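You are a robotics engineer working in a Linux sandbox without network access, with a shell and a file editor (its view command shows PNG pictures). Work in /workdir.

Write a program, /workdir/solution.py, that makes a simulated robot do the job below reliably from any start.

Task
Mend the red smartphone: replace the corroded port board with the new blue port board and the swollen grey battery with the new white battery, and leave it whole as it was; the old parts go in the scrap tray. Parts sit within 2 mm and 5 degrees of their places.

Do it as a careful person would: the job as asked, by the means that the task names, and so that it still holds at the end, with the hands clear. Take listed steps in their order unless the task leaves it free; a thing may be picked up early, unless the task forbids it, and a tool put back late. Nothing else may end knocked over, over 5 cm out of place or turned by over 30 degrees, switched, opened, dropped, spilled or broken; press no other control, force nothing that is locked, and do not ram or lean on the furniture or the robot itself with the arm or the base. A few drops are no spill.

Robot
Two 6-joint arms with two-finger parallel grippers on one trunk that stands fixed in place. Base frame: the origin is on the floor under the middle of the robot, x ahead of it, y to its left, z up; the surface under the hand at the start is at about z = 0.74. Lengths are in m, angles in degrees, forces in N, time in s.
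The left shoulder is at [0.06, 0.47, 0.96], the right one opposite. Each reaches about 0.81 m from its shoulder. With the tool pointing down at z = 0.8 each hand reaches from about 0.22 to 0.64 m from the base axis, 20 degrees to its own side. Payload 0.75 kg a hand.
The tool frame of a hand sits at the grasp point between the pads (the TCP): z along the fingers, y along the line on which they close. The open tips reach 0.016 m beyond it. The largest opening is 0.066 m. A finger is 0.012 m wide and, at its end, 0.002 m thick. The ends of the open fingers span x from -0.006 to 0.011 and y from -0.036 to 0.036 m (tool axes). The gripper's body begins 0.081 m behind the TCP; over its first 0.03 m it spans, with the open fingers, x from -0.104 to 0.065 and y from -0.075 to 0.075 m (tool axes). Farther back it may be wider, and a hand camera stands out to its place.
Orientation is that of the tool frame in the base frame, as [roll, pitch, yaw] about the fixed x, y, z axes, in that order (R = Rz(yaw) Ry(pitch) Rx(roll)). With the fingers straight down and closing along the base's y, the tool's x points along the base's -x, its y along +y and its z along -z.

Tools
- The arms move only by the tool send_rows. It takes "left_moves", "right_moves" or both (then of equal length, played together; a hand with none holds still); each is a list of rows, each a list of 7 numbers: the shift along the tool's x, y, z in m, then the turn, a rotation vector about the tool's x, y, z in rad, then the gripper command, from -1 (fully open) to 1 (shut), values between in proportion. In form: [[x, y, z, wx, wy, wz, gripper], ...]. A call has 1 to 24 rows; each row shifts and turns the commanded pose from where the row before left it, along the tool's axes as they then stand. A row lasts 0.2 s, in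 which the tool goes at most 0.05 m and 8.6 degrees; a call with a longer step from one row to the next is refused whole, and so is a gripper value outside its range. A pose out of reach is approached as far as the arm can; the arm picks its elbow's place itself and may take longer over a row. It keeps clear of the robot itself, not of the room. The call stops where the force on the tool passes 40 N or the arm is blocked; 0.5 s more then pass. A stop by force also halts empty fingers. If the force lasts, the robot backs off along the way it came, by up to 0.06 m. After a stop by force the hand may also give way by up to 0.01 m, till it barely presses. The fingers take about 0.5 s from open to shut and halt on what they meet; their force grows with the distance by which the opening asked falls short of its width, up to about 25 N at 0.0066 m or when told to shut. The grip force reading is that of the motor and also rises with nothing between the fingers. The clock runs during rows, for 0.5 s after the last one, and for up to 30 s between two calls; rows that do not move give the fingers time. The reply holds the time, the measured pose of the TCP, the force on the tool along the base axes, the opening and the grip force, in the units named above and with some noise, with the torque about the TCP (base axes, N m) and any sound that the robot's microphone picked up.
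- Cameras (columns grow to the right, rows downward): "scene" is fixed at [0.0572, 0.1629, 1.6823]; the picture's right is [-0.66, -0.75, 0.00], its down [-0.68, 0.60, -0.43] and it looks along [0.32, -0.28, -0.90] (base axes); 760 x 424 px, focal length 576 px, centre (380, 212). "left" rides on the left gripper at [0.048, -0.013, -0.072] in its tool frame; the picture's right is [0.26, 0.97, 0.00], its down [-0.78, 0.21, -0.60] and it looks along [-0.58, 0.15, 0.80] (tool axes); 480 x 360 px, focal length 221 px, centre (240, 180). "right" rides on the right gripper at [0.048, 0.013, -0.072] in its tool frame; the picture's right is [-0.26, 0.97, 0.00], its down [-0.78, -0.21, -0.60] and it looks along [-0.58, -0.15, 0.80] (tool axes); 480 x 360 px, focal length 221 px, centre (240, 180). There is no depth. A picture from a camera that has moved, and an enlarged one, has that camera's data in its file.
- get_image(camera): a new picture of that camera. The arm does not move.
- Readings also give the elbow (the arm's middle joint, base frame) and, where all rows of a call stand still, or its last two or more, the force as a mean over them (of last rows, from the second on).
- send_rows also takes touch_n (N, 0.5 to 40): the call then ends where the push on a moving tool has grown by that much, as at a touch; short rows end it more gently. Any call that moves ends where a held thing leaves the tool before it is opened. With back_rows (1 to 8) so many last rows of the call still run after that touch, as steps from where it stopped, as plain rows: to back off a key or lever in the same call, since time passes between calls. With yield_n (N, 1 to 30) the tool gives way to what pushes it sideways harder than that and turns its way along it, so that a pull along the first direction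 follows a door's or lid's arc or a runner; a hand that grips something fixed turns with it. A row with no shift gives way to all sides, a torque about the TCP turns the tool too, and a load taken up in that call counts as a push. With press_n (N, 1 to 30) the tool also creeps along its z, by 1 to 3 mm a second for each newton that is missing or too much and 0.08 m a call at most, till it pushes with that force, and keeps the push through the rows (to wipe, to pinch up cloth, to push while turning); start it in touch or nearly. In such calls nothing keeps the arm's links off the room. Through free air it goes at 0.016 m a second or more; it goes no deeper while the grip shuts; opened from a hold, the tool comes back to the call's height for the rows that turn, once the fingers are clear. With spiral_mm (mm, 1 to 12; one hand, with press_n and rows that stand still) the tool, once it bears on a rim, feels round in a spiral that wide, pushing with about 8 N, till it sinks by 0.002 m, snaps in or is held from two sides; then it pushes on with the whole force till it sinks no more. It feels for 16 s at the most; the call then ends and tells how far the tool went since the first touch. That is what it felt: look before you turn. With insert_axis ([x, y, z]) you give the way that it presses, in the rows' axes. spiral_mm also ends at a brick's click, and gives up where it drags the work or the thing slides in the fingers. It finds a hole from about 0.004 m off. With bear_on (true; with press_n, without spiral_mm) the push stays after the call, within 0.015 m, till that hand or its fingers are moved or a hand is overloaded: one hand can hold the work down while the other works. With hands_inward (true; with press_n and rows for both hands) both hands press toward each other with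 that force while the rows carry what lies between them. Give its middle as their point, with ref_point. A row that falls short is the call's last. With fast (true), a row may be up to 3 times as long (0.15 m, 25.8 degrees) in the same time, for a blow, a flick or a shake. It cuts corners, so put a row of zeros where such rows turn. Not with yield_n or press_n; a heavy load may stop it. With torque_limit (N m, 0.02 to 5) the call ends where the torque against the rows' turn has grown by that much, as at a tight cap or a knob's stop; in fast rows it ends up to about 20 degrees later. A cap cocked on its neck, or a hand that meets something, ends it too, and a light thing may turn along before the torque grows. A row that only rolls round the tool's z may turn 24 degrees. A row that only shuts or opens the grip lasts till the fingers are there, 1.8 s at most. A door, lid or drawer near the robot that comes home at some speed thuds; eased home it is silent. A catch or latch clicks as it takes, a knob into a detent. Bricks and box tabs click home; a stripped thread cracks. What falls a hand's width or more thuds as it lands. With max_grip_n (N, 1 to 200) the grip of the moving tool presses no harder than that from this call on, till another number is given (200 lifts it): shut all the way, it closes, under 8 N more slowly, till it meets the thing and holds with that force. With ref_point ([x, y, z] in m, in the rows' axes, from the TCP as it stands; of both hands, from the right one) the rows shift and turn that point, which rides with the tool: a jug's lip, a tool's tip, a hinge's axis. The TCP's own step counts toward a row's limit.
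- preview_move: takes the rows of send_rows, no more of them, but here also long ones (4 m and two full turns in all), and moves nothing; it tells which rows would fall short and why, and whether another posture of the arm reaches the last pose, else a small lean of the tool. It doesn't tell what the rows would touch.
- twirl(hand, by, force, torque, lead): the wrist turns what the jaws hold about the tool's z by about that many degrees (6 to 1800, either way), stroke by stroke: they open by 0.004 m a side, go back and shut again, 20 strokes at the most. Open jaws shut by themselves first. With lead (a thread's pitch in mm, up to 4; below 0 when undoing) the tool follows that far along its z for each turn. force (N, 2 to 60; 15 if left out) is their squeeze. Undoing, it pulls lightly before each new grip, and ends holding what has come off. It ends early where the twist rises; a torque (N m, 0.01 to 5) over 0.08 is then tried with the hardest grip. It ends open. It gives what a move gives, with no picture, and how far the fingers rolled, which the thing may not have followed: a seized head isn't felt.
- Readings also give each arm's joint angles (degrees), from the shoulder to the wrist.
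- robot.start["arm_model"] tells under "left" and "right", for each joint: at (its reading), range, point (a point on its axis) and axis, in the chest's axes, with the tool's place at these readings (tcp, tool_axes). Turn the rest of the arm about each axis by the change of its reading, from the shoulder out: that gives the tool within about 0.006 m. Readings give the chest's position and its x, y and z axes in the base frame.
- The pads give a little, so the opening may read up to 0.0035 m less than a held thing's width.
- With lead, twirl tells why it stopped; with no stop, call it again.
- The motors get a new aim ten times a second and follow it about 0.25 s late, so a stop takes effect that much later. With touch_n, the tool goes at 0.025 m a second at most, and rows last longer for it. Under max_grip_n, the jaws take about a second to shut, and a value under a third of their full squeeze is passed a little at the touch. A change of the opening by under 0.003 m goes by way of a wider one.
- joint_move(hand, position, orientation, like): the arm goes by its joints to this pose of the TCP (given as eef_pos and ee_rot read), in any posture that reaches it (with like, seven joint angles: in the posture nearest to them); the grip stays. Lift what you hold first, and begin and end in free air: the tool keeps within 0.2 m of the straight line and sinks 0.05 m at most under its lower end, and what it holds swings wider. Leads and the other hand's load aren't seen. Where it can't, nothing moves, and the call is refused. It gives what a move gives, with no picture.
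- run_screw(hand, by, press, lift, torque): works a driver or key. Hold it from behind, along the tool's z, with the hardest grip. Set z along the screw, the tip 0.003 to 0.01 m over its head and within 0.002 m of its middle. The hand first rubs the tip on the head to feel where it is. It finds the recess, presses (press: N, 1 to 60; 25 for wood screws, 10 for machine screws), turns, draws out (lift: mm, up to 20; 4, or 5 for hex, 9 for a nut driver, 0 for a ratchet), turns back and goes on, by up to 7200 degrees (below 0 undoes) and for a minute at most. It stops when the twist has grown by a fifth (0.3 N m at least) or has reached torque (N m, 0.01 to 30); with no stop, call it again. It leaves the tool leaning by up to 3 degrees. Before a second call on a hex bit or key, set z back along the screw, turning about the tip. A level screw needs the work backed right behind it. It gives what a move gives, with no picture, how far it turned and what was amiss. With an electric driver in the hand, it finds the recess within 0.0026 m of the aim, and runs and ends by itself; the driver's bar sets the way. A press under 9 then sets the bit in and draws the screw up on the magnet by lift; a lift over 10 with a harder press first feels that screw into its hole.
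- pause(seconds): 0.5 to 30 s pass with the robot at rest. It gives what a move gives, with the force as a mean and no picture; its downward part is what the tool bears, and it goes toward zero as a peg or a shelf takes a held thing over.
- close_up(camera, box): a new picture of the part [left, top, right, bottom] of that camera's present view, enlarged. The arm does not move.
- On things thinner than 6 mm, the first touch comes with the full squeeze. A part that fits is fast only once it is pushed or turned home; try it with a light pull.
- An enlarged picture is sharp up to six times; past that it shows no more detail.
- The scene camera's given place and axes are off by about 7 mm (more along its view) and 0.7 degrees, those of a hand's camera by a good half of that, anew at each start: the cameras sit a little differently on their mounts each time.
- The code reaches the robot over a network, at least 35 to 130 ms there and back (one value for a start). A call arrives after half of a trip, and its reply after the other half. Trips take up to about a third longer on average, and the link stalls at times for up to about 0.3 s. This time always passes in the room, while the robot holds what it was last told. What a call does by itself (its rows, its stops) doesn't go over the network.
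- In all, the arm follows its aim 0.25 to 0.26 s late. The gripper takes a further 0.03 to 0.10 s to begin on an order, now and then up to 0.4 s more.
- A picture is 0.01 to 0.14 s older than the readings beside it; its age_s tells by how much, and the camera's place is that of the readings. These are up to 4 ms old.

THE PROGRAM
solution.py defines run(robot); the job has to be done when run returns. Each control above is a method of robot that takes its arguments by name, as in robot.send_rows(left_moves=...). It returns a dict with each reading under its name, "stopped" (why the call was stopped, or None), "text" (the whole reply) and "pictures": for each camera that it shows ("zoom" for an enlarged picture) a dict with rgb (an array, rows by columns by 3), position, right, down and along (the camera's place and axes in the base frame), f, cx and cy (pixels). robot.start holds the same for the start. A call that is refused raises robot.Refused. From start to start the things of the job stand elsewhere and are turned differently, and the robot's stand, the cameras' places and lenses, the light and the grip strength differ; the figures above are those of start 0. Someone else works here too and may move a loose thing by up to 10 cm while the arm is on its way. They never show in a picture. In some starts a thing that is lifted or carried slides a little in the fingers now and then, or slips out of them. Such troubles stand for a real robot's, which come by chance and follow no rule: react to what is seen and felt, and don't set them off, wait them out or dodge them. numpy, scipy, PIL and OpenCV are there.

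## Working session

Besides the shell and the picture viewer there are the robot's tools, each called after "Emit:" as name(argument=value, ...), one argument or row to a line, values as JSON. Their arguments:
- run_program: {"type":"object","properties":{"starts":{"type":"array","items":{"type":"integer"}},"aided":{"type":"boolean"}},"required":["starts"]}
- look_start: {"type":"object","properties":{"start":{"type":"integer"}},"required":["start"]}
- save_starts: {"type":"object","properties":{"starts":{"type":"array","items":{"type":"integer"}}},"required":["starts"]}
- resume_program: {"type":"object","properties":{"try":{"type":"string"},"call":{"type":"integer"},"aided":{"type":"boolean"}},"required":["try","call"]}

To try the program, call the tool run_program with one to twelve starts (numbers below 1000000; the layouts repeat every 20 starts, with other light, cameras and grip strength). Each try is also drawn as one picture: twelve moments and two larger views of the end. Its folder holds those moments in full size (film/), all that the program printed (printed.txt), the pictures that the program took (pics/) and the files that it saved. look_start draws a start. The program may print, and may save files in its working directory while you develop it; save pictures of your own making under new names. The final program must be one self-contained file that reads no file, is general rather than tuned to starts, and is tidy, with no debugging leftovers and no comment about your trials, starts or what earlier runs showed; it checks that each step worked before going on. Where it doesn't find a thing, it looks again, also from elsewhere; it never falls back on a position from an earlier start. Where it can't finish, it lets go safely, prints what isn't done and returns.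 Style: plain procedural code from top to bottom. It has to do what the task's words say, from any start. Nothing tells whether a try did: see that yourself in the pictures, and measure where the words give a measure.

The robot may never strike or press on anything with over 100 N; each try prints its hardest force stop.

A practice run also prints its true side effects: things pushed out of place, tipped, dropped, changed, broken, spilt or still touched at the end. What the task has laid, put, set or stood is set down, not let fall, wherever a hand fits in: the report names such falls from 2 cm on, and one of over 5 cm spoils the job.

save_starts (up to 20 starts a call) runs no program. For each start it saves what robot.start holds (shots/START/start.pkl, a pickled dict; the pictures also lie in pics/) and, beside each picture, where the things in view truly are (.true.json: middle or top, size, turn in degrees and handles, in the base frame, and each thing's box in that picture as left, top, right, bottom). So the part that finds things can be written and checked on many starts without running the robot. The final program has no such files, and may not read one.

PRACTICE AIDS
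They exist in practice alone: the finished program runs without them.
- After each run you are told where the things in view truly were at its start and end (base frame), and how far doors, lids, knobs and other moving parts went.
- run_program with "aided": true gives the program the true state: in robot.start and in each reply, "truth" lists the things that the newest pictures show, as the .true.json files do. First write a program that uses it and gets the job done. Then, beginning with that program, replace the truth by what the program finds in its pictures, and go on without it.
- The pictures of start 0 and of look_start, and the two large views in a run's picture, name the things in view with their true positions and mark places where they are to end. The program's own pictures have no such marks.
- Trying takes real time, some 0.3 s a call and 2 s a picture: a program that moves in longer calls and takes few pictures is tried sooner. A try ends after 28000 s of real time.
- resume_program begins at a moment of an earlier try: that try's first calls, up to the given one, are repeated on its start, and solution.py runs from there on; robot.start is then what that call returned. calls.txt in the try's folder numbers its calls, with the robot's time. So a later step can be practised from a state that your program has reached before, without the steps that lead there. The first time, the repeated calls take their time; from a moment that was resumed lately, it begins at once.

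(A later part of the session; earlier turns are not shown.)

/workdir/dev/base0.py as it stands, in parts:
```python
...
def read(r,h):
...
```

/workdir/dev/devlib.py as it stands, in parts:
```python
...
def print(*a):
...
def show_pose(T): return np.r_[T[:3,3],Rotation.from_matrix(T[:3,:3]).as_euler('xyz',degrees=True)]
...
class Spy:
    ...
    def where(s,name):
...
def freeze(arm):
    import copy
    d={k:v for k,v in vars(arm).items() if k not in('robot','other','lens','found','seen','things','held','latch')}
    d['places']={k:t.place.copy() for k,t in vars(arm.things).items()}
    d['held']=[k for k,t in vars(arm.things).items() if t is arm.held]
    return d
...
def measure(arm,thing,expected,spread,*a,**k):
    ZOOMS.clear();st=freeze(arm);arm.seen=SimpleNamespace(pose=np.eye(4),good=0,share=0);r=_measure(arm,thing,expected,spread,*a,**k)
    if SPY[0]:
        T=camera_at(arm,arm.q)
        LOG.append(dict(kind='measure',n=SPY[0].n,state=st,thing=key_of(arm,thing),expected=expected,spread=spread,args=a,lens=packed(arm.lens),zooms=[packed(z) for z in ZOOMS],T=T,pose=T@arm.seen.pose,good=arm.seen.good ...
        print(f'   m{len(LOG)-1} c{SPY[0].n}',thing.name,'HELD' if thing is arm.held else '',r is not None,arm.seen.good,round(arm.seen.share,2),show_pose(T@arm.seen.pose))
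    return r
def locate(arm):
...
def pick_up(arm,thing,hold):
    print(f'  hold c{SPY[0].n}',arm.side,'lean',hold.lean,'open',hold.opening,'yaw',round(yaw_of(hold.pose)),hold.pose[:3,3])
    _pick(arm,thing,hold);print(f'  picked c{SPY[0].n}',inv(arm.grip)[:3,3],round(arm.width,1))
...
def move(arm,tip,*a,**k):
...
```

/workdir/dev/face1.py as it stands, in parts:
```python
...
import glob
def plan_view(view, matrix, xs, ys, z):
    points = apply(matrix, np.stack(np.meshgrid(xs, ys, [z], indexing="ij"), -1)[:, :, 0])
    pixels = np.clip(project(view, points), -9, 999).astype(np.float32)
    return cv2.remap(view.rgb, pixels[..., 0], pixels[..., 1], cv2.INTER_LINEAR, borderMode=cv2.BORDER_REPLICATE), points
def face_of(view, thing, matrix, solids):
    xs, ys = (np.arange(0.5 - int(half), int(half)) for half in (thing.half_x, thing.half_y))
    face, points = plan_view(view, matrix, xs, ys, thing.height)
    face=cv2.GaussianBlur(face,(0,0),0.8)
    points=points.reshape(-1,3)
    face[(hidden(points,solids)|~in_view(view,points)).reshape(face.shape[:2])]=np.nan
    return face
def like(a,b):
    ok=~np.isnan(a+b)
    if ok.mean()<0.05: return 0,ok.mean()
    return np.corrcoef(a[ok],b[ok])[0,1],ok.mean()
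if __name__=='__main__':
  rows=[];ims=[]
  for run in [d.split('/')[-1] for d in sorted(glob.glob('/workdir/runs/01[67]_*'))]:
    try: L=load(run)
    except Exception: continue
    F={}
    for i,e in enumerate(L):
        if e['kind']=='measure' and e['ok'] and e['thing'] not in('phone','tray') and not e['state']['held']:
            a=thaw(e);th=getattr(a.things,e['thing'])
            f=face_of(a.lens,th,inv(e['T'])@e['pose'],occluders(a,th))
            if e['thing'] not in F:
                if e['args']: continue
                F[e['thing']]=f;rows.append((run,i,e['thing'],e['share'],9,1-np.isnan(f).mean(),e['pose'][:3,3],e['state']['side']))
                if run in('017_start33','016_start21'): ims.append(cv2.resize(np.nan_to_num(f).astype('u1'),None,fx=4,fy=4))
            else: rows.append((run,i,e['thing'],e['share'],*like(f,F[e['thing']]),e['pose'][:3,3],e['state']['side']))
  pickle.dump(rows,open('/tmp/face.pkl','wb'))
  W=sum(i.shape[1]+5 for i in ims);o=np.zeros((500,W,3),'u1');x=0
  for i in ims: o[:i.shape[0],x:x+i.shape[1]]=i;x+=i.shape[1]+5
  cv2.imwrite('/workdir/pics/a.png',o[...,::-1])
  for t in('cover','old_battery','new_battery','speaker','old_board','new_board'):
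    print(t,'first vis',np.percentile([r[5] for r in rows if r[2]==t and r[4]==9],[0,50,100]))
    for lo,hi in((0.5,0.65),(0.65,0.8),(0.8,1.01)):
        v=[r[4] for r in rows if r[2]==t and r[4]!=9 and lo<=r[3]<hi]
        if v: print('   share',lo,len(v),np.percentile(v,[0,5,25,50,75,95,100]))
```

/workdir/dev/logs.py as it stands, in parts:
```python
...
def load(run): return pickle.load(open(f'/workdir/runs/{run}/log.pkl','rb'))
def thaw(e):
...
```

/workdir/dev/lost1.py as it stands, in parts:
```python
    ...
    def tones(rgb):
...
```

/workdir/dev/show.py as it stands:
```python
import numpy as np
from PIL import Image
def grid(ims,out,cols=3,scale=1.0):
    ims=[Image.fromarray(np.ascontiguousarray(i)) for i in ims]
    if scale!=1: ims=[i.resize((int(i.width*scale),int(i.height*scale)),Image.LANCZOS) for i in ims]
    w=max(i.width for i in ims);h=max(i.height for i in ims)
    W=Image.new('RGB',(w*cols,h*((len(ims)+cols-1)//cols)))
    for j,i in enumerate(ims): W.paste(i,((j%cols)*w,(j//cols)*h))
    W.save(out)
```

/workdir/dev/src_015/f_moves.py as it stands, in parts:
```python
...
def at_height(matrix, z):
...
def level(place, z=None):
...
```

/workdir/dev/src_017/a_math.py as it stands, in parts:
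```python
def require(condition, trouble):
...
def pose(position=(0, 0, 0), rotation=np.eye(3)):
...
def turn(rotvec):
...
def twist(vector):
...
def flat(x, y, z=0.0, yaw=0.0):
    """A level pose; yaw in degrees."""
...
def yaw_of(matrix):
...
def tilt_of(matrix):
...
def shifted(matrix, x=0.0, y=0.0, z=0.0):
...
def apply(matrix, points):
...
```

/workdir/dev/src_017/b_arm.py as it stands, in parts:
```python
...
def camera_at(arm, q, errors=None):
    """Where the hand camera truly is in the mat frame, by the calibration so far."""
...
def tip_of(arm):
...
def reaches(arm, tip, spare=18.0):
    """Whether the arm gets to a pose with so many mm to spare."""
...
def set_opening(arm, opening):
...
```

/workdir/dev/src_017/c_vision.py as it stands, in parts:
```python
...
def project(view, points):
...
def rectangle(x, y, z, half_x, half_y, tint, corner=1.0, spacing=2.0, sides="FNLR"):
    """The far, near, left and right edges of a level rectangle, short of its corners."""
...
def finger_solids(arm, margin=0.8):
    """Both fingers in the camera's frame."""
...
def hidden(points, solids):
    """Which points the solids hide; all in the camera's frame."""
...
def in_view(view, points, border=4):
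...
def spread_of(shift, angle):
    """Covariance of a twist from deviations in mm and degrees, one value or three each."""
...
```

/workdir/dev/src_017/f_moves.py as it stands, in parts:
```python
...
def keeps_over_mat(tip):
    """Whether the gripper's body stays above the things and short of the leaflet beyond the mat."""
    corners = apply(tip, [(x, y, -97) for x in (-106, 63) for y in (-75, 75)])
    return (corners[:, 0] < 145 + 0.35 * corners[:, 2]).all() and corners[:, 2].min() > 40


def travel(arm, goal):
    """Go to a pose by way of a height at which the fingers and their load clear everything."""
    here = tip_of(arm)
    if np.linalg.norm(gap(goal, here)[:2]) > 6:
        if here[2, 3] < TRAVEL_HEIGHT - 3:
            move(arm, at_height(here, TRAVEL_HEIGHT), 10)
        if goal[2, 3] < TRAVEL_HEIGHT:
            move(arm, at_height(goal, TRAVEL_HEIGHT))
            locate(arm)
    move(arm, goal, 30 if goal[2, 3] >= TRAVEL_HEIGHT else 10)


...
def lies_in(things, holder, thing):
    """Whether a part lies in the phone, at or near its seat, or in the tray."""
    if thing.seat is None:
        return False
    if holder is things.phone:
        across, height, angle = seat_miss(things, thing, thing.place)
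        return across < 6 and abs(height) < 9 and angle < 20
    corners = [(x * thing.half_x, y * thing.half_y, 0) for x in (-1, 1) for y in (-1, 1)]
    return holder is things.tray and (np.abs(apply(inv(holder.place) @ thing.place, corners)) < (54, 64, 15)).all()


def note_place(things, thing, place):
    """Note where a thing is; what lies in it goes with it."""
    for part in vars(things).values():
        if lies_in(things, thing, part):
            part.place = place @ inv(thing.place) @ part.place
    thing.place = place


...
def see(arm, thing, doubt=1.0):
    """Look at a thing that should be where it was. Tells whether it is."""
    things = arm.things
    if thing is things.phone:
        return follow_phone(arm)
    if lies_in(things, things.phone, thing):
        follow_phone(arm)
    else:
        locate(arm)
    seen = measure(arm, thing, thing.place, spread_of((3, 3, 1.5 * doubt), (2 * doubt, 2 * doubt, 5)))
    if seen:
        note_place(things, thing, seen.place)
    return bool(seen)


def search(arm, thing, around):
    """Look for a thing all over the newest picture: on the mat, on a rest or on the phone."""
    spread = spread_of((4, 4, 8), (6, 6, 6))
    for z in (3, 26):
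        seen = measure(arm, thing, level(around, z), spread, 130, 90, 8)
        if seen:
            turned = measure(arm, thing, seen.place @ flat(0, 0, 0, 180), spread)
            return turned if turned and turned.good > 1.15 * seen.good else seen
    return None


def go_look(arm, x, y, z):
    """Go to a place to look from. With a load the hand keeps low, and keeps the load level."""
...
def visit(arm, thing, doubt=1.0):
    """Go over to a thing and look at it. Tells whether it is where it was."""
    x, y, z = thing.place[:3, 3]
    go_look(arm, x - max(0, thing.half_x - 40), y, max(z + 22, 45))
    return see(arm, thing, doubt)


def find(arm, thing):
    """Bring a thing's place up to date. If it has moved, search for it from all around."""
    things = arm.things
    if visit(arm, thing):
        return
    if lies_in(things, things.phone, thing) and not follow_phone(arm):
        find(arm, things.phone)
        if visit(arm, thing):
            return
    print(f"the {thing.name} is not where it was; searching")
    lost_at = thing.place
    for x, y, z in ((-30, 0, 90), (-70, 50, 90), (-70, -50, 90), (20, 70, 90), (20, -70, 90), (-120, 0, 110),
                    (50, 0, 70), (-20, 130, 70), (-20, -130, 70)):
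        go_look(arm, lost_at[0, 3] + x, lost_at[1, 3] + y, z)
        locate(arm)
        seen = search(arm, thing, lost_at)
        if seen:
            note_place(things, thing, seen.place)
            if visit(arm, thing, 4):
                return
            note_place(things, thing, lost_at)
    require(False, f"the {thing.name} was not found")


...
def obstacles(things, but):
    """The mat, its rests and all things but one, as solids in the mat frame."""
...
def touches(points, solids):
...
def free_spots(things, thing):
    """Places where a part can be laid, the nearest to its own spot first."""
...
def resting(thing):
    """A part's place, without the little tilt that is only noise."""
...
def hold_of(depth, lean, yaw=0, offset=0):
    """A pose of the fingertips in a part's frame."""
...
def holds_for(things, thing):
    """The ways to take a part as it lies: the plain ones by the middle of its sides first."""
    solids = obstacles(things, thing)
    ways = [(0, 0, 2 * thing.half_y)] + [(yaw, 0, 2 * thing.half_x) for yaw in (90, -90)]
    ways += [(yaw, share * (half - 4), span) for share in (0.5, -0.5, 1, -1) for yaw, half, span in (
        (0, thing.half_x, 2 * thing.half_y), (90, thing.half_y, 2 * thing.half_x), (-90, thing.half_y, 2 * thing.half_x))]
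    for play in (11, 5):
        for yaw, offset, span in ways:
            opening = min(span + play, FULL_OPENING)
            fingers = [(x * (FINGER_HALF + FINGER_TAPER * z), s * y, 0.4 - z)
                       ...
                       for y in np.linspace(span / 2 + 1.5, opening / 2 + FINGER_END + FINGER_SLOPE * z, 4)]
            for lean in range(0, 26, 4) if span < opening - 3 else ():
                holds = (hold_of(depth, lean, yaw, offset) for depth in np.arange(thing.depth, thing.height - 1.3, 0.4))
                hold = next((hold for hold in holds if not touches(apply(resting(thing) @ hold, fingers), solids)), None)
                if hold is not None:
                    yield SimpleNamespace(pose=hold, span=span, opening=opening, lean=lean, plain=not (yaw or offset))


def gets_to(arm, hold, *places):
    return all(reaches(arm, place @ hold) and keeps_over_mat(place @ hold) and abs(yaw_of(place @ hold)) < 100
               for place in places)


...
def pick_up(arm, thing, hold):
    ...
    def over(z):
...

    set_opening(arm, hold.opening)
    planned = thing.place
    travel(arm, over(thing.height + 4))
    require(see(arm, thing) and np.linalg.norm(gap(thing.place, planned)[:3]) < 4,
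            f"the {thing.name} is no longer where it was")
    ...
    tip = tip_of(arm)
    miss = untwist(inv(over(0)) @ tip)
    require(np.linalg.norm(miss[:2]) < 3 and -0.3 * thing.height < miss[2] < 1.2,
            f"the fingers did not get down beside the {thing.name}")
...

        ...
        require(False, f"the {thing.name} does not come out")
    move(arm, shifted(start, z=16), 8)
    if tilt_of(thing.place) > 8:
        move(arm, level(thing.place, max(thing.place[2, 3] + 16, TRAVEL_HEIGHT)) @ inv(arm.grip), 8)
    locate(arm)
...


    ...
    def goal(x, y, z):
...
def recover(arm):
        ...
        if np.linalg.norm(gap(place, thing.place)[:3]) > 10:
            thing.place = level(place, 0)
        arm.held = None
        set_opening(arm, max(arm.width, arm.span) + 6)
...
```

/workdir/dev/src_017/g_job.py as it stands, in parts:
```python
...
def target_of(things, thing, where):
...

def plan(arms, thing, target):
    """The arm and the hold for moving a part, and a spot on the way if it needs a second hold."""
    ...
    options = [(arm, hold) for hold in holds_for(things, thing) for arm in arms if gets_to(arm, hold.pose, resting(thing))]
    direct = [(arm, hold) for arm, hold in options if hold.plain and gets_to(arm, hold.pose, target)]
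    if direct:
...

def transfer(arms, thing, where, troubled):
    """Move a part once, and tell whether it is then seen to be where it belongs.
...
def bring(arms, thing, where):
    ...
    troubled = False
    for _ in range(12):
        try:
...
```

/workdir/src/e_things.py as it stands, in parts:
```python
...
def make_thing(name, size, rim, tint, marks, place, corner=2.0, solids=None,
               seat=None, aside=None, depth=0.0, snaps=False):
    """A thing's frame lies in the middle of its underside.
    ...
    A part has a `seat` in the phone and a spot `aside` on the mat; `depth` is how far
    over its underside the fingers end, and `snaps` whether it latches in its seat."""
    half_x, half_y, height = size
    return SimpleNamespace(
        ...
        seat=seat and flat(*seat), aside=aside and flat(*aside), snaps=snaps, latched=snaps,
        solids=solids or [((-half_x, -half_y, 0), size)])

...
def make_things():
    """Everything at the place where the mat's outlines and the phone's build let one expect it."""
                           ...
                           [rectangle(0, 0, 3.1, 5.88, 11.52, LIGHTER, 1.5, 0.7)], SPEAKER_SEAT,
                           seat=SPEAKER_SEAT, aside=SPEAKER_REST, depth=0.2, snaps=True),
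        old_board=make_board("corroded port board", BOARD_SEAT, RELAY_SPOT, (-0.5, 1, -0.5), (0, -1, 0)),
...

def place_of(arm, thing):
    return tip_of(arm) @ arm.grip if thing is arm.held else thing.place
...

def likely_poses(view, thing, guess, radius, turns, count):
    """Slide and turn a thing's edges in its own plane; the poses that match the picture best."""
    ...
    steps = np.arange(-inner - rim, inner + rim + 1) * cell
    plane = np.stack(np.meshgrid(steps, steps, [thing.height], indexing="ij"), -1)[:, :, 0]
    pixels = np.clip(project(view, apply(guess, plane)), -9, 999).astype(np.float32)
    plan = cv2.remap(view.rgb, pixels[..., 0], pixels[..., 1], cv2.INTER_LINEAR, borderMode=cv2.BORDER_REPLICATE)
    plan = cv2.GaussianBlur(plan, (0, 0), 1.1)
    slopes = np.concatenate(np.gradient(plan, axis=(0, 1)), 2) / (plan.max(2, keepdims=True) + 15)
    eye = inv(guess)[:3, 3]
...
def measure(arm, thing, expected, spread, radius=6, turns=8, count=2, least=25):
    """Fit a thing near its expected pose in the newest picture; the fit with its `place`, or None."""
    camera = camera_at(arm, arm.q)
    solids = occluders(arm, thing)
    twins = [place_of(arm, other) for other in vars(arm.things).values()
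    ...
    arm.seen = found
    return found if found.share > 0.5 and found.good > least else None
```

```bash
cd /workdir; python3 - <<'E'
def sub(path, old, new, count=1):
    s=open(path).read(); assert old in s, (path, old); open(path,'w').write(s.replace(old,new,count))
p='/workdir/src/e_things.py'
sub(p,'''seat=None, aside=None, depth=0.0, snaps=False):''','''seat=None, aside=None, depth=0.0, snaps=False, share=0.5):''')
sub(p,'''    over its underside the fingers end, and `snaps` whether it latches in its seat."""''',
'''    over its underside the fingers end, and `snaps` whether it latches in its seat.
    It counts as seen when more than this `share` of its edges is found."""''')
sub(p,'''        solids=solids or [((-half_x, -half_y, 0), size)])''','''        solids=solids or [((-half_x, -half_y, 0), size)], share=share, face=None, failed=[])''')
sub(p,'''aside=SPEAKER_REST, depth=0.2, snaps=True)''','''aside=SPEAKER_REST, depth=0.2, snaps=True, share=0.75)''')
sub(p,'''def place_of(arm, thing):''','''def corners_of(thing, z=0.0):
    return apply(thing.place, [(x * thing.half_x, y * thing.half_y, z) for x in (-1, 1) for y in (-1, 1)])


def top_of(thing):
    return corners_of(thing, thing.height)[:, 2].max()


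def place_of(arm, thing):''')
sub(p,'''def likely_poses(view''','''def plan_view(view, matrix, xs, ys, z):
    """A grid of points on one level of a frame, in the camera's frame, and their colours."""
    points = apply(matrix, np.stack(np.meshgrid(xs, ys, [z], indexing="ij"), -1)[:, :, 0])
    pixels = np.clip(project(view, points), -9, 999).astype(np.float32)
    return points, cv2.remap(view.rgb, pixels, None, cv2.INTER_LINEAR, borderMode=cv2.BORDER_REPLICATE)


def tones_of(rgb):
    """Log brightness and the three colours' shares."""
    light = rgb.mean(-1, keepdims=True) + 10
    return np.concatenate([np.log(light), (rgb + 10) / light - 1], -1)


def face_of(view, thing, matrix, solids):
    """The tones of a part's top in cells of 1 mm; NaN where it is not in plain view."""
    xs, ys = (np.arange(1.5 - int(half), int(half) - 1) for half in (thing.half_x, thing.half_y))
    points, colours = plan_view(view, matrix, xs, ys, thing.height)
    points = points.reshape(-1, 3)
    face = tones_of(cv2.GaussianBlur(colours, (0, 0), 0.8))
    face[(hidden(points, solids) | ~in_view(view, points)).reshape(face.shape[:2])] = np.nan
    return face


def likeness(first, second):
    """How alike two faces are in colour and fine pattern; 1 at best."""
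    shown = ~np.isnan(first + second)[..., 0]
    if shown.mean() < 0.4:
        return 0.0
    patterns = []
    for face in (first, second):
        around = (cv2.GaussianBlur(np.where(shown, face[..., 0], 0), (0, 0), 5)[shown]
                  / cv2.GaussianBlur(shown.astype(np.float32), (0, 0), 5)[shown])
        pattern = np.c_[np.tanh(10 * (face[shown][:, 0] - around)), 1.5 * face[shown][:, 1:]].ravel()
        patterns.append(pattern / (np.linalg.norm(pattern) + 1e-9))
    return float(patterns[0] @ patterns[1])


def matching_place(arm, thing, around):
    """The place near `around`, level or tilted, at which the newest picture best shows a part's face.

    Poses are rows of the top's middle, its tilt vector and its turn. Many are drawn
    at random, and the best one of each neighbourhood is then improved step by step."""
    random = np.random.default_rng(0)
    to_camera = inv(camera_at(arm, arm.q))
    frame = to_camera @ level(around, 0)
    picture = tones_of(cv2.GaussianBlur(arm.lens.rgb, (0, 0), 1.2))
    cells = random.permutation(np.argwhere(~np.isnan(thing.face[..., 0])))[:120]
    wanted = thing.face[tuple(cells.T)]
    rim = rectangle(0, 0, 0, thing.half_x, thing.half_y, LINE, 2, np.hypot(thing.half_x, thing.half_y) / 7)
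    points = np.vstack([np.c_[cells + 0.5 - np.array(thing.face.shape[:2]) / 2, np.zeros(len(cells))],
                        rim[:, :3] + 2.5 * rim[:, 6:9], rim[:, :3] - 2.5 * rim[:, 6:9]])

    def rotations(poses):
        return (Rotation.from_rotvec(poses[:, 3:] * (1, 1, 0)).as_matrix()
                @ Rotation.from_rotvec(poses[:, 3:] * (0, 0, 1)).as_matrix())

    def match(poses):
        axes, middles = frame[:3, :3] @ rotations(poses), apply(frame, poses[:, :3])
        pixels = project(arm.lens, points @ axes.transpose(0, 2, 1) + middles[:, None]).astype(np.float32)
        seen, inner, outer = np.split(cv2.remap(picture, pixels, None, cv2.INTER_LINEAR),
                                      [len(cells), len(cells) + len(rim)], 1)
        shade, known = (tones[..., 0] - tones[..., 0].mean(-1, keepdims=True) for tones in (seen, wanted))
        score = (0.7 * shade @ known / (np.linalg.norm(shade, axis=1) + 0.3) / np.linalg.norm(known)
                 + np.minimum(np.abs(inner - outer).mean(2) / 0.3, 1).mean(1)
                 - 2.5 * np.abs(seen - wanted)[..., 1:].mean((1, 2)) - 0.2 * np.abs((seen - wanted)[..., 0].mean(1)))
        facing = -(axes[:, :, 2] * middles).sum(1) / np.linalg.norm(middles, axis=1)
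        return np.where((facing > 0.3) & (np.abs(poses[:, 2] - 22) < 22) & (np.hypot(*poses.T[3:5]) < 1.2), score, -9)

    poses = random.normal(size=(150000, 6)) * (45, 45, 0, 0.45, 0.45, 0.45)
    poses[:, 2] = random.uniform(2, 40, len(poses))
    poses[::2, 3:5] *= 0.2
    poses = poses[np.argsort(-np.concatenate([match(part) for part in np.split(poses, 15)]))]
    poses = poses[np.sort(np.unique(np.round(poses[:, :2] / 10), axis=0, return_index=True)[1])[:120]]
    for scale in np.geomspace(1, 0.12, 16):
        steps = random.normal(size=(len(poses), 80, 7)) * (2, 2, 2, 0.12, 0.12, 0.07, 0.04) * scale
        steps[..., :3] += steps[..., 6:] * (poses[:, None, :3] - inv(frame)[:3, 3])
        steps[:, 0] = 0
        trials = poses[:, None] + steps[..., :6]
        poses = trials[np.arange(len(poses)), match(trials.reshape(-1, 6)).reshape(len(poses), -1).argmax(1)]
    poses = poses[np.argsort(-match(poses))[:40]]
    places = [level(around, 0) @ pose(middle, rotation) @ flat(0, 0, -thing.height)
              for middle, rotation in zip(poses[:, :3], rotations(poses))]
    return max(places, key=lambda place: likeness(
        face_of(arm.lens, thing, to_camera @ place, finger_solids(arm)), thing.face))


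def likely_poses(view''')
sub(p,'''    plane = np.stack(np.meshgrid(steps, steps, [thing.height], indexing="ij"), -1)[:, :, 0]
    pixels = np.clip(project(view, apply(guess, plane)), -9, 999).astype(np.float32)
    plan = cv2.remap(view.rgb, pixels[..., 0], pixels[..., 1], cv2.INTER_LINEAR, borderMode=cv2.BORDER_REPLICATE)
    plan = cv2.GaussianBlur(plan, (0, 0), 1.1)
''','''    plan = cv2.GaussianBlur(plan_view(view, guess, steps, steps, thing.height)[1], (0, 0), 1.1)
''')
sub(p,'''    """Fit a thing near its expected pose in the newest picture; the fit with its `place`, or None."""''',
'''    """Fit a thing near its expected pose in the newest picture; the fit with its `place`, or None.

    A part that is not plainly where it was must also have the face that it had."""''')
sub(p,'''    return found if found.share > 0.5 and found.good > least else None''','''    if found.share < thing.share or found.good < least:
        return None
    if thing.seat is not None and thing is not arm.held:
        found.face = face_of(arm.lens, thing, found.pose, solids)
        unmoved = found.share > 0.8 and found.good > 60 and np.linalg.norm(gap(found.place, thing.place)[:3]) < 2.5
        if thing.face is not None and not unmoved and likeness(found.face, thing.face) < 0.5:
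            return None
    return found''')
p='/workdir/src/f_moves.py'
sub(p,'''corners[:, 2].min() > 40''','''corners[:, 2].min() > 28''')
sub(p,'''def travel(arm, goal):
    """Go to a pose by way of a height at which the fingers and their load clear everything."""
    here = tip_of(arm)
    if np.linalg.norm(gap(goal, here)[:2]) > 6:
        if here[2, 3] < TRAVEL_HEIGHT - 3:
            move(arm, at_height(here, TRAVEL_HEIGHT), 10)
        if goal[2, 3] < TRAVEL_HEIGHT:
            move(arm, at_height(goal, TRAVEL_HEIGHT))
            locate(arm)
    move(arm, goal, 30 if goal[2, 3] >= TRAVEL_HEIGHT else 10)''','''def travel(arm, goal, height=TRAVEL_HEIGHT):
    """Go to a pose by way of a height at which the fingers and their load clear everything."""
    here = tip_of(arm)
    way = gap(goal, here)
    if np.linalg.norm(way[:2]) > 6 or np.linalg.norm(way[3:]) > 0.25:
        if here[2, 3] < height - 3:
            move(arm, at_height(here, height), 10)
        if goal[2, 3] < height:
            move(arm, at_height(goal, height))
            locate(arm)
    move(arm, goal, 30 if goal[2, 3] >= height else 10)''')
sub(p,'''    corners = [(x * thing.half_x, y * thing.half_y, 0) for x in (-1, 1) for y in (-1, 1)]
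    return holder is things.tray and (np.abs(apply(inv(holder.place) @ thing.place, corners)) < (54, 64, 15)).all()''',
'''    return holder is things.tray and (np.abs(apply(inv(holder.place), corners_of(thing))) < (54, 64, 15)).all()''')
sub(p,'''        note_place(things, thing, seen.place)
    return bool(seen)


def search(arm, thing, around):
    """Look for a thing all over the newest picture: on the mat, on a rest or on the phone."""
    spread = spread_of((4, 4, 8), (6, 6, 6))
    for z in (3, 26):
        seen = measure(arm, thing, level(around, z), spread, 130, 90, 8)
        if seen:
            turned = measure(arm, thing, seen.place @ flat(0, 0, 0, 180), spread)
            return turned if turned and turned.good > 1.15 * seen.good else seen
    return None
''','''        note_place(things, thing, seen.place)
        if thing.seat is not None and thing.face is None:
            thing.face = seen.face
    return bool(seen)


def search(arm, thing, around):
    """Look for a thing all over the newest picture: by its face if that is known, and by its edges."""
    spread = spread_of((4, 4, 7), (8, 8, 6))
    seen = thing.face is not None and measure(arm, thing, matching_place(arm, thing, around), spread, 0, 0, 1)
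    return seen or measure(arm, thing, level(around, 3), spread, 130, 90, 8)
''')
sub(p,'''    x, y, z = thing.place[:3, 3]
    go_look(arm, x - max(0, thing.half_x - 40), y, max(z + 22, 45))''','''    x, y = thing.place[:2, 3]
    go_look(arm, x - max(0, thing.half_x - 40), y, max(top_of(thing) + 17, 45))''')
sub(p,'''        seen = search(arm, thing, lost_at)''','''        seen = search(arm, thing, shifted(lost_at, x + 30, y))''')
sub(p,'''    """The ways to take a part as it lies: the plain ones by the middle of its sides first."""
    solids = obstacles(things, thing)
''','''    """The ways to take a part as it lies: the plain ones by the middle of its sides first."""
    solids = obstacles(things, thing)
    tilted = tilt_of(resting(thing)) > 1
''')
sub(p,'''            for lean in range(0, 26, 4) if span < opening - 3 else ():
                holds = (hold_of(depth, lean, yaw, offset) for depth in np.arange(thing.depth, thing.height - 1.3, 0.4))
                hold = next((hold for hold in holds if not touches(apply(resting(thing) @ hold, fingers), solids)), None)
                if hold is not None:
                    yield SimpleNamespace(pose=hold, span=span, opening=opening, lean=lean, plain=not (yaw or offset))
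''','''            plain = not (yaw or offset or tilted)
            depths = np.arange(thing.depth - (0 if plain else 1.2), thing.height - 1.3, 0.4)
            for lean in range(0, 26, 4) if span < opening - 3 else ():
                holds = (hold_of(depth, lean, yaw, offset) for depth in depths)
                hold = next((hold for hold in holds if not touches(apply(resting(thing) @ hold, fingers), solids)), None)
                if hold is not None:
                    yield SimpleNamespace(pose=hold, span=span, opening=opening, lean=lean, plain=plain,
                                          way=(yaw, offset))
''')
sub(p,'''    return all(reaches(arm, place @ hold) and keeps_over_mat(place @ hold) and abs(yaw_of(place @ hold)) < 100
               for place in places)''','''    """Whether the arm can take this hold of a part at all these places, within the wrist's range."""
    tips = [place @ hold for place in places]
    return all(reaches(arm, tip) and keeps_over_mat(tip) and -120 < yaw_of(tip) * arm.sign < 102 for tip in tips)''')
sub(p,'''    planned = thing.place
    travel(arm, over(thing.height + 4))
''','''    planned = thing.place
    travel(arm, over(thing.height + 4), TRAVEL_HEIGHT if hold.plain else max(TRAVEL_HEIGHT, top_of(thing) + 15))
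''')
sub(p,'''    set_opening(arm, hold.opening)
''','''    thing.failed.append(hold.way)
    set_opening(arm, hold.opening)
''')
sub(p,'''-0.3 * thing.height < miss[2] < 1.2,''','''(-0.3 * thing.height if hold.plain else -3) < miss[2] < 1.2,''')
sub(p,'''    move(arm, shifted(start, z=16), 8)
''','''    move(arm, shifted(start, z=16), 8)
    thing.failed.clear()
''')
sub(p,'''            thing.place = level(place, 0)
''','''            thing.place = place
''')
p='/workdir/src/g_job.py'
sub(p,'''    direct = [(arm, hold)''','''    options = [(arm, hold) for arm, hold in options if thing.failed.count(hold.way) <= hold.plain] or options
    direct = [(arm, hold)''')
E
cd dev; python3 - <<'E'
def sub(path, old, new, count=1):
    s=open(path).read(); assert old in s, (path, old); open(path,'w').write(s.replace(old,new,count))
sub('devlib.py',"    d['held']=","    d['faces']={k:t.face for k,t in vars(arm.things).items()}\n    d['held']=")
sub('logs.py',"    a.held=","    for k,p in d.get('faces',{}).items(): getattr(a.things,k).face=p\n    a.held=")
sub('devlib.py',"round(arm.seen.share,2),show_pose(T@arm.seen.pose))","round(arm.seen.share,2),show_pose(T@arm.seen.pose),'like %.2f'%likeness(arm.seen.face,thing.face) if hasattr(arm.seen,'face') and thing.face is not None else '')")
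sub('devlib.py',"'yaw',round(yaw_of(hold.pose)),hold.pose[:3,3])","'way',hold.way,hold.plain,hold.pose[:3,3])")
E
cat > lost3.py <<'E'
from logs import *
import time
C=pickle.load(open('/tmp/lost.pkl','rb'))
def job(k):
    run,i,e,f=C[k];a=thaw(e);th=getattr(a.things,e['thing']);th.face=tones_of(f[1:-1,1:-1]);t=time.time()
    devlib.zoom=lambda *x,**k:a.lens
    r=devlib.search(a,th,e['expected'])
    out=f"{k} {e['thing']} "+(f"{r.good} {r.share:.2f} {likeness(r.face,th.face):.2f} {show_pose(r.place).round()}" if r else 'none')+' %.1fs'%(time.time()-t)
    if r:
        th.place=r.place;t=time.time()
        H=[h for h in holds_for(a.things,th)];G=[h for h in H if gets_to(a,h.pose,resting(th))]
        out+=f"\n      holds {len(H)} reach {len(G)} "+str([(h.way,h.lean,h.opening,round(float(h.pose[2,3]),1)) for h in G[:2]])+str(sorted({h.way for h in G}))+' %.1fs'%(time.time()-t)
    return out
from multiprocessing import Pool
cv2.setNumThreads(1)
for o in Pool(2).map(job,range(len(C)),1): builtins.print(o)
E
OMP_NUM_THREADS=1 python3 lost3.py
```

```text
0 cover 136 0.94 0.99 [  48. -265.    1.    0.    1.   -0.] 4.0s
      holds 70 reach 60 [((0, 0), 0, 66.0, 1.5), ((0, 0), 4, 66.0, 1.9)][(0, -57.8), (0, -28.9), (0, 0), (0, 28.9), (0, 57.8)] 0.0s
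1 old_battery 100 0.88 0.87 [ 52. 190.  -1.   1.  -3.   0.] 3.9s
      holds 28 reach 27 [((0, 0), 0, 55, 2.5), ((0, 0), 4, 55, 2.9)][(0, -26.5), (0, -13.25), (0, 0), (0, 13.25), (0, 26.5)] 0.4s
2 new_battery 107 0.94 0.89 [ 12. -53.   8.  17.  -0.   1.] 3.8s
      holds 118 reach 118 [((90, 0), 0, 66.0, -1.5), ((90, 0), 4, 66.0, -1.1)][(-90, -10.5), (-90, 0), (-90, 10.5), (-90, 21), (90, -21), (90, -10.5), (90, 0), (90, 10.5), (90, 21)] 0.2s
3 cover 113 0.94 0.99 [  42. -208.   -1.    1.   -0.    1.] 4.0s
      holds 70 reach 64 [((0, 0), 0, 66.0, 1.9), ((0, 0), 4, 66.0, 2.3)][(0, -57.8), (0, -28.9), (0, 0), (0, 28.9), (0, 57.8)] 0.0s
4 old_battery 86 0.75 0.81 [ 19. 174.  10. -17.  -1.   0.] 3.6s
      holds 86 reach 86 [((0, 0), 0, 61, 2.5), ((0, 0), 4, 61, 2.9)][(-90, 21), (0, -13.25), (0, 0), (0, 13.25), (0, 26.5), (90, -21), (90, -10.5)] 0.4s
5 speaker 84 1.00 0.83 [-53.  38.  19. -48.  -1.  11.] 3.2s
      holds 128 reach 2 [((90, -22), 24, 27, 1.1), ((90, -22), 24, 21, 1.1)][(90, -22)] 0.1s
6 speaker 84 1.00 0.82 [-53.  38.  19. -48.  -2.  11.] 3.4s
      holds 122 reach 2 [((90, -22), 24, 27, 1.1), ((90, -22), 24, 21, 1.1)][(90, -22)] 0.1s
7 speaker 84 1.00 0.67 [ 18. -11.  48.   0.  -9.   0.] 3.6s
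      holds 210 reach 208 [((0, 0), 0, 63, -1.0), ((0, 0), 4, 63, -0.6)][(-90, -22), (-90, -11.0), (-90, 0), (-90, 11.0), (-90, 22), (0, -4), (0, -2.0), (0, 0), (0, 2.0), (0, 4), (90, -22), (90, -11.0), (90, 0), (90, 11.0), (90, 22)] 0.1s
8 speaker 84 1.00 0.78 [-55.  38.  22. -49.   1.  10.] 3.7s
      holds 175 reach 0 [][] 0.1s
9 speaker 53 0.82 0.78 [-42.  40.   4. -43.   0.  19.] 3.5s
      holds 5 reach 0 [][] 0.1s
10 speaker 84 1.00 0.78 [-55.  37.  22. -49.   1.  10.] 3.8s
      holds 175 reach 0 [][] 0.1s
11 old_battery 99 0.87 0.91 [  9. 141.  11.  31.  -0.  -0.] 4.1s
      holds 140 reach 46 [((-90, 0), 12, 66.0, -0.5), ((-90, 0), 16, 66.0, -0.1)][(-90, -21), (-90, -10.5), (-90, 0), (-90, 10.5), (-90, 21), (90, 21)] 0.1s
12 old_battery none 4.2s
13 old_battery 77 0.71 0.89 [ 12. 143.   8.  32.  -2.  -1.] 3.8s
      holds 92 reach 30 [((-90, 0), 8, 66.0, -0.8), ((-90, 0), 12, 66.0, -0.5)][(-90, -21), (-90, 0), (-90, 10.5)] 0.2s
14 old_battery none 4.4s
15 old_board 93 0.61 0.87 [  9. 179.  11. -16.   2.   0.] 3.7s
      holds 173 reach 173 [((0, 0), 0, 63, 0.6), ((0, 0), 4, 63, 1.0)][(-90, -11.0), (-90, 0), (-90, 11.0), (-90, 22), (0, -4), (0, -2.0), (0, 0), (0, 2.0), (0, 4), (90, -22), (90, -11.0), (90, 0), (90, 11.0)] 0.2s
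16 old_battery 97 0.85 0.77 [  0.  43.  17. -38.   0.   8.] 4.0s
      holds 175 reach 130 [((90, 0), 4, 66.0, -1.1), ((90, 0), 8, 66.0, -0.8)][(-90, -21), (-90, -10.5), (-90, 0), (-90, 10.5), (-90, 21), (0, -26.5), (0, -13.25), (0, 0), (0, 13.25), (0, 26.5), (90, -21), (90, -10.5), (90, 0), (90, 10.5), (90, 21)] 0.1s
17 old_battery 78 0.76 0.57 [-8. 12. 32. -2. -7. -1.] 4.0s
      holds 126 reach 116 [((0, 0), 0, 61, -1.5), ((0, 0), 4, 61, -1.1)][(-90, -21), (-90, -10.5), (-90, 21), (0, -26.5), (0, -13.25), (0, 0), (0, 13.25), (0, 26.5), (90, -21), (90, 21)] 0.4s
18 old_battery 78 0.68 0.59 [  1.  43.   7. -40.   6.   2.] 3.9s
      holds 64 reach 24 [((90, 0), 12, 66.0, 3.5), ((90, 0), 16, 66.0, 3.9)][(-90, 0), (-90, 10.5), (90, -10.5), (90, 0)] 0.2s
19 old_battery 95 0.83 0.87 [ 57. 101.   0.  -0.   0.  -9.] 4.0s
      holds 210 reach 118 [((0, 0), 4, 61, 0.9), ((0, 0), 8, 61, 1.2)][(-90, -21), (-90, -10.5), (-90, 0), (-90, 10.5), (-90, 21), (0, -26.5), (0, -13.25), (0, 0), (0, 13.25), (0, 26.5), (90, 10.5), (90, 21)] 0.2s
20 old_battery 89 0.78 0.90 [ 36. 132.   7.  23.  -1.  -0.] 4.2s
      holds 122 reach 32 [((-90, 0), 16, 66.0, -0.1), ((-90, 0), 20, 66.0, 0.2)][(-90, -21), (-90, -10.5), (-90, 0), (-90, 10.5), (-90, 21)] 0.2s
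21 speaker 84 1.00 0.90 [-51.  17.  33.   2.  -5.   1.] 3.8s
      holds 210 reach 210 [((0, 0), 0, 63, -1.0), ((0, 0), 4, 63, -0.6)][(-90, -22), (-90, -11.0), (-90, 0), (-90, 11.0), (-90, 22), (0, -4), (0, -2.0), (0, 0), (0, 2.0), (0, 4), (90, -22), (90, -11.0), (90, 0), (90, 11.0), (90, 22)] 0.1s
22 new_battery 106 0.93 0.91 [-8.  0. 29. -0.  4. -1.] 3.9s
      holds 210 reach 210 [((0, 0), 0, 61, -0.3), ((0, 0), 4, 61, 0.1)][(-90, -21), (-90, -10.5), (-90, 0), (-90, 10.5), (-90, 21), (0, -26.5), (0, -13.25), (0, 0), (0, 13.25), (0, 26.5), (90, -21), (90, -10.5), (90, 0), (90, 10.5), (90, 21)] 0.4s
```

```bash
cd /workdir/dev; cat > cover1.py <<'E'
from logs import *
import glob,time
LAY={'363,0':'016_start20','413,0':'016_start21','363,-50':'016_start24','363,-100':'016_start26','463,0':'016_start27','413,-100':'016_start29','413,-50':'016_start32'}
def arms_of(run):
    L=load(run);out={}
    for e in L:
        if e['state']['ready']: out[e['state']['side']]=e
    A=[thaw(out[s]) for s in('left','right')]
    return A
CASES=[]
for s in(1,-1):
    CASES+=[('old_battery' if s>0 else 'new_battery',-5,s*y,z,-s*t) for y,z,t in((43,17,38),(39,20,43),(53,8,17))]
    CASES+=[('speaker',-48,s*y,z,-s*t) for y,z,t in((38,21,49),(47,15,35),(58,5,12))]
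    CASES+=[(n,-48,s*y,z,-s*t) for n in ['old_board' if s>0 else 'new_board'] for y,z,t in((38,21,49),)]
CASES+=[('cover',0,-y,z,t) for y,z,t in((52,16,33),(45,20,42),(65,5,10))]
CASES+=[('old_battery',20,140,10,31),('old_battery',30,132,8,23),('old_battery',20,174,10,-17),('old_board',0,135,10,22),('old_board',5,178,11,-16)]
def job(lay):
    A=arms_of(LAY[lay]);bad=[]
    for name,x,y,z,t in CASES:
        for yaw in(-15,0,15):
            T=make_things()
            for a in A: a.things=T;a.parked=True
            if name!='cover': T.cover.place=flat(*COVER_SPOT)
            th=getattr(T,name);th.place=flat(x,y,z,yaw)@pose(rotation=turn((np.radians(t),0,0)))
            where='in the tray' if name.startswith('old') else 'in the phone'
            try: plan(A,th,target_of(T,th,where))
            except RuntimeError: bad.append((name,y,t,yaw))
    return lay,bad
from multiprocessing import Pool
for lay,bad in Pool(2).map(job,list(LAY),1): builtins.print(lay,len(bad),'of',3*len(CASES),bad)
E
time OMP_NUM_THREADS=1 python3 cover1.py
```

```text
multiprocessing.pool.RemoteTraceback: 
"""
Traceback (most recent call last):
  File "/workdir/dev/cover1.py", line 18, in job
    A=arms_of(LAY[lay]);bad=[]
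  File "/workdir/dev/cover1.py", line 8, in arms_of
    A=[thaw(out[s]) for s in('left','right')]
            ~~~^^^
KeyError: 'left'
"""

The above exception was the direct cause of the following exception:

Traceback (most recent call last):
  File "/workdir/dev/cover1.py", line 30, in <module>
    for lay,bad in Pool(2).map(job,list(LAY),1): builtins.print(lay,len(bad),'of',3*len(CASES),bad)
                   ~~~~~~~~~~~^^^^^^^^^^^^^^^^^
KeyError: 'left'

real	0m38.789s
user	1m13.504s
sys	0m0.206s
```

```bash
cd /workdir/dev; python3 - <<'E'
s=open('cover1.py').read()
s=s.replace("""    A=[thaw(out[s]) for s in('left','right')]
""","""    if 'left' not in out:
        r=thaw(out['right']);l=arms_of('016_start20')[0];l.errors=np.zeros(18);l.mat=r.mat@inv(twist(r.errors[6:12]));return [l,r]
    A=[thaw(out[s]) for s in('left','right')]
""")
open('cover1.py','w').write(s)
E
time OMP_NUM_THREADS=1 python3 cover1.py | sed "s/'//g"
```

```text
363,0 0 of 66 []
413,0 0 of 66 []
363,-50 0 of 66 []
363,-100 0 of 66 []
463,0 0 of 66 []
413,-100 0 of 66 []
413,-50 0 of 66 []
real	0m45.913s
user	1m21.609s
sys	0m0.133s
```

```bash
cd /workdir; python3 - <<'E'
def sub(path, old, new, count=1):
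    s=open(path).read(); assert old in s, (path, old); open(path,'w').write(s.replace(old,new,count))
p='/workdir/src/g_job.py'
s=open(p).read()
a=s.index('def plan(');b=s.index('def transfer(')
s=s[:a]+'''def effort(thing, arm, hold):
    """How awkward a hold is: a slanted hand, little play, a grip off the middle, failures, a change of arms."""
    return (180 - tilt_of(resting(thing) @ hold.pose) - (hold.opening - hold.span) + 0.7 * abs(hold.way[1])
            + 3 * hold.depth + 15 * thing.failed.count(hold.way) + 5 * arm.parked)


def plan(arms, thing, target):
    """The arm and the hold for moving a part, and a spot on the way if it needs a second hold."""
    things = arms[0].things
    options = [(arm, hold) for hold in holds_for(things, thing) for arm in arms
               if gets_to(arm, hold.pose, resting(thing))]
    options.sort(key=lambda option: effort(thing, *option))
    for arm, hold in options:
        if hold.plain and thing.failed.count(hold.way) < 3 and gets_to(arm, hold.pose, target):
            return arm, hold, None
    for spot in free_spots(things, thing):
        if any(gets_to(arm, hold_of(0, 20), shifted(spot, y=-6 * arm.sign), target) for arm in arms):
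            for arm, hold in options:
                if gets_to(arm, hold.pose, spot):
                    return arm, hold, spot
    require(False, f"no hand gets to the {thing.name}")


'''+s[b:]
s=s.replace('for _ in range(12):','for _ in range(16):')
open(p,'w').write(s)
p='/workdir/src/f_moves.py'
sub(p,'''                holds = (hold_of(depth, lean, yaw, offset) for depth in depths)
                hold = next((hold for hold in holds if not touches(apply(resting(thing) @ hold, fingers), solids)), None)
                if hold is not None:
                    yield SimpleNamespace(pose=hold, span=span, opening=opening, lean=lean, plain=plain,
                                          way=(yaw, offset))
''','''                for depth in depths:
                    hold = hold_of(depth, lean, yaw, offset)
                    if not touches(apply(resting(thing) @ hold, fingers), solids):
                        yield SimpleNamespace(pose=hold, span=span, opening=opening, lean=lean, depth=depth,
                                              way=(yaw, offset), plain=plain)
                        break
''')
sub(p,'''        if seen:
            note_place(things, thing, seen.place)
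            if visit(arm, thing, 4):
                return
''','''        if seen:
            note_place(things, thing, seen.place)
            if -8 < corners_of(thing)[:, 2].min() < FRAME_TOP + 6 and visit(arm, thing, 4):
                return
''')
E
echo 0.5 > dev/drop.txt; cd dev; python3 -c "import devlib"
```

```text
(no output)
```

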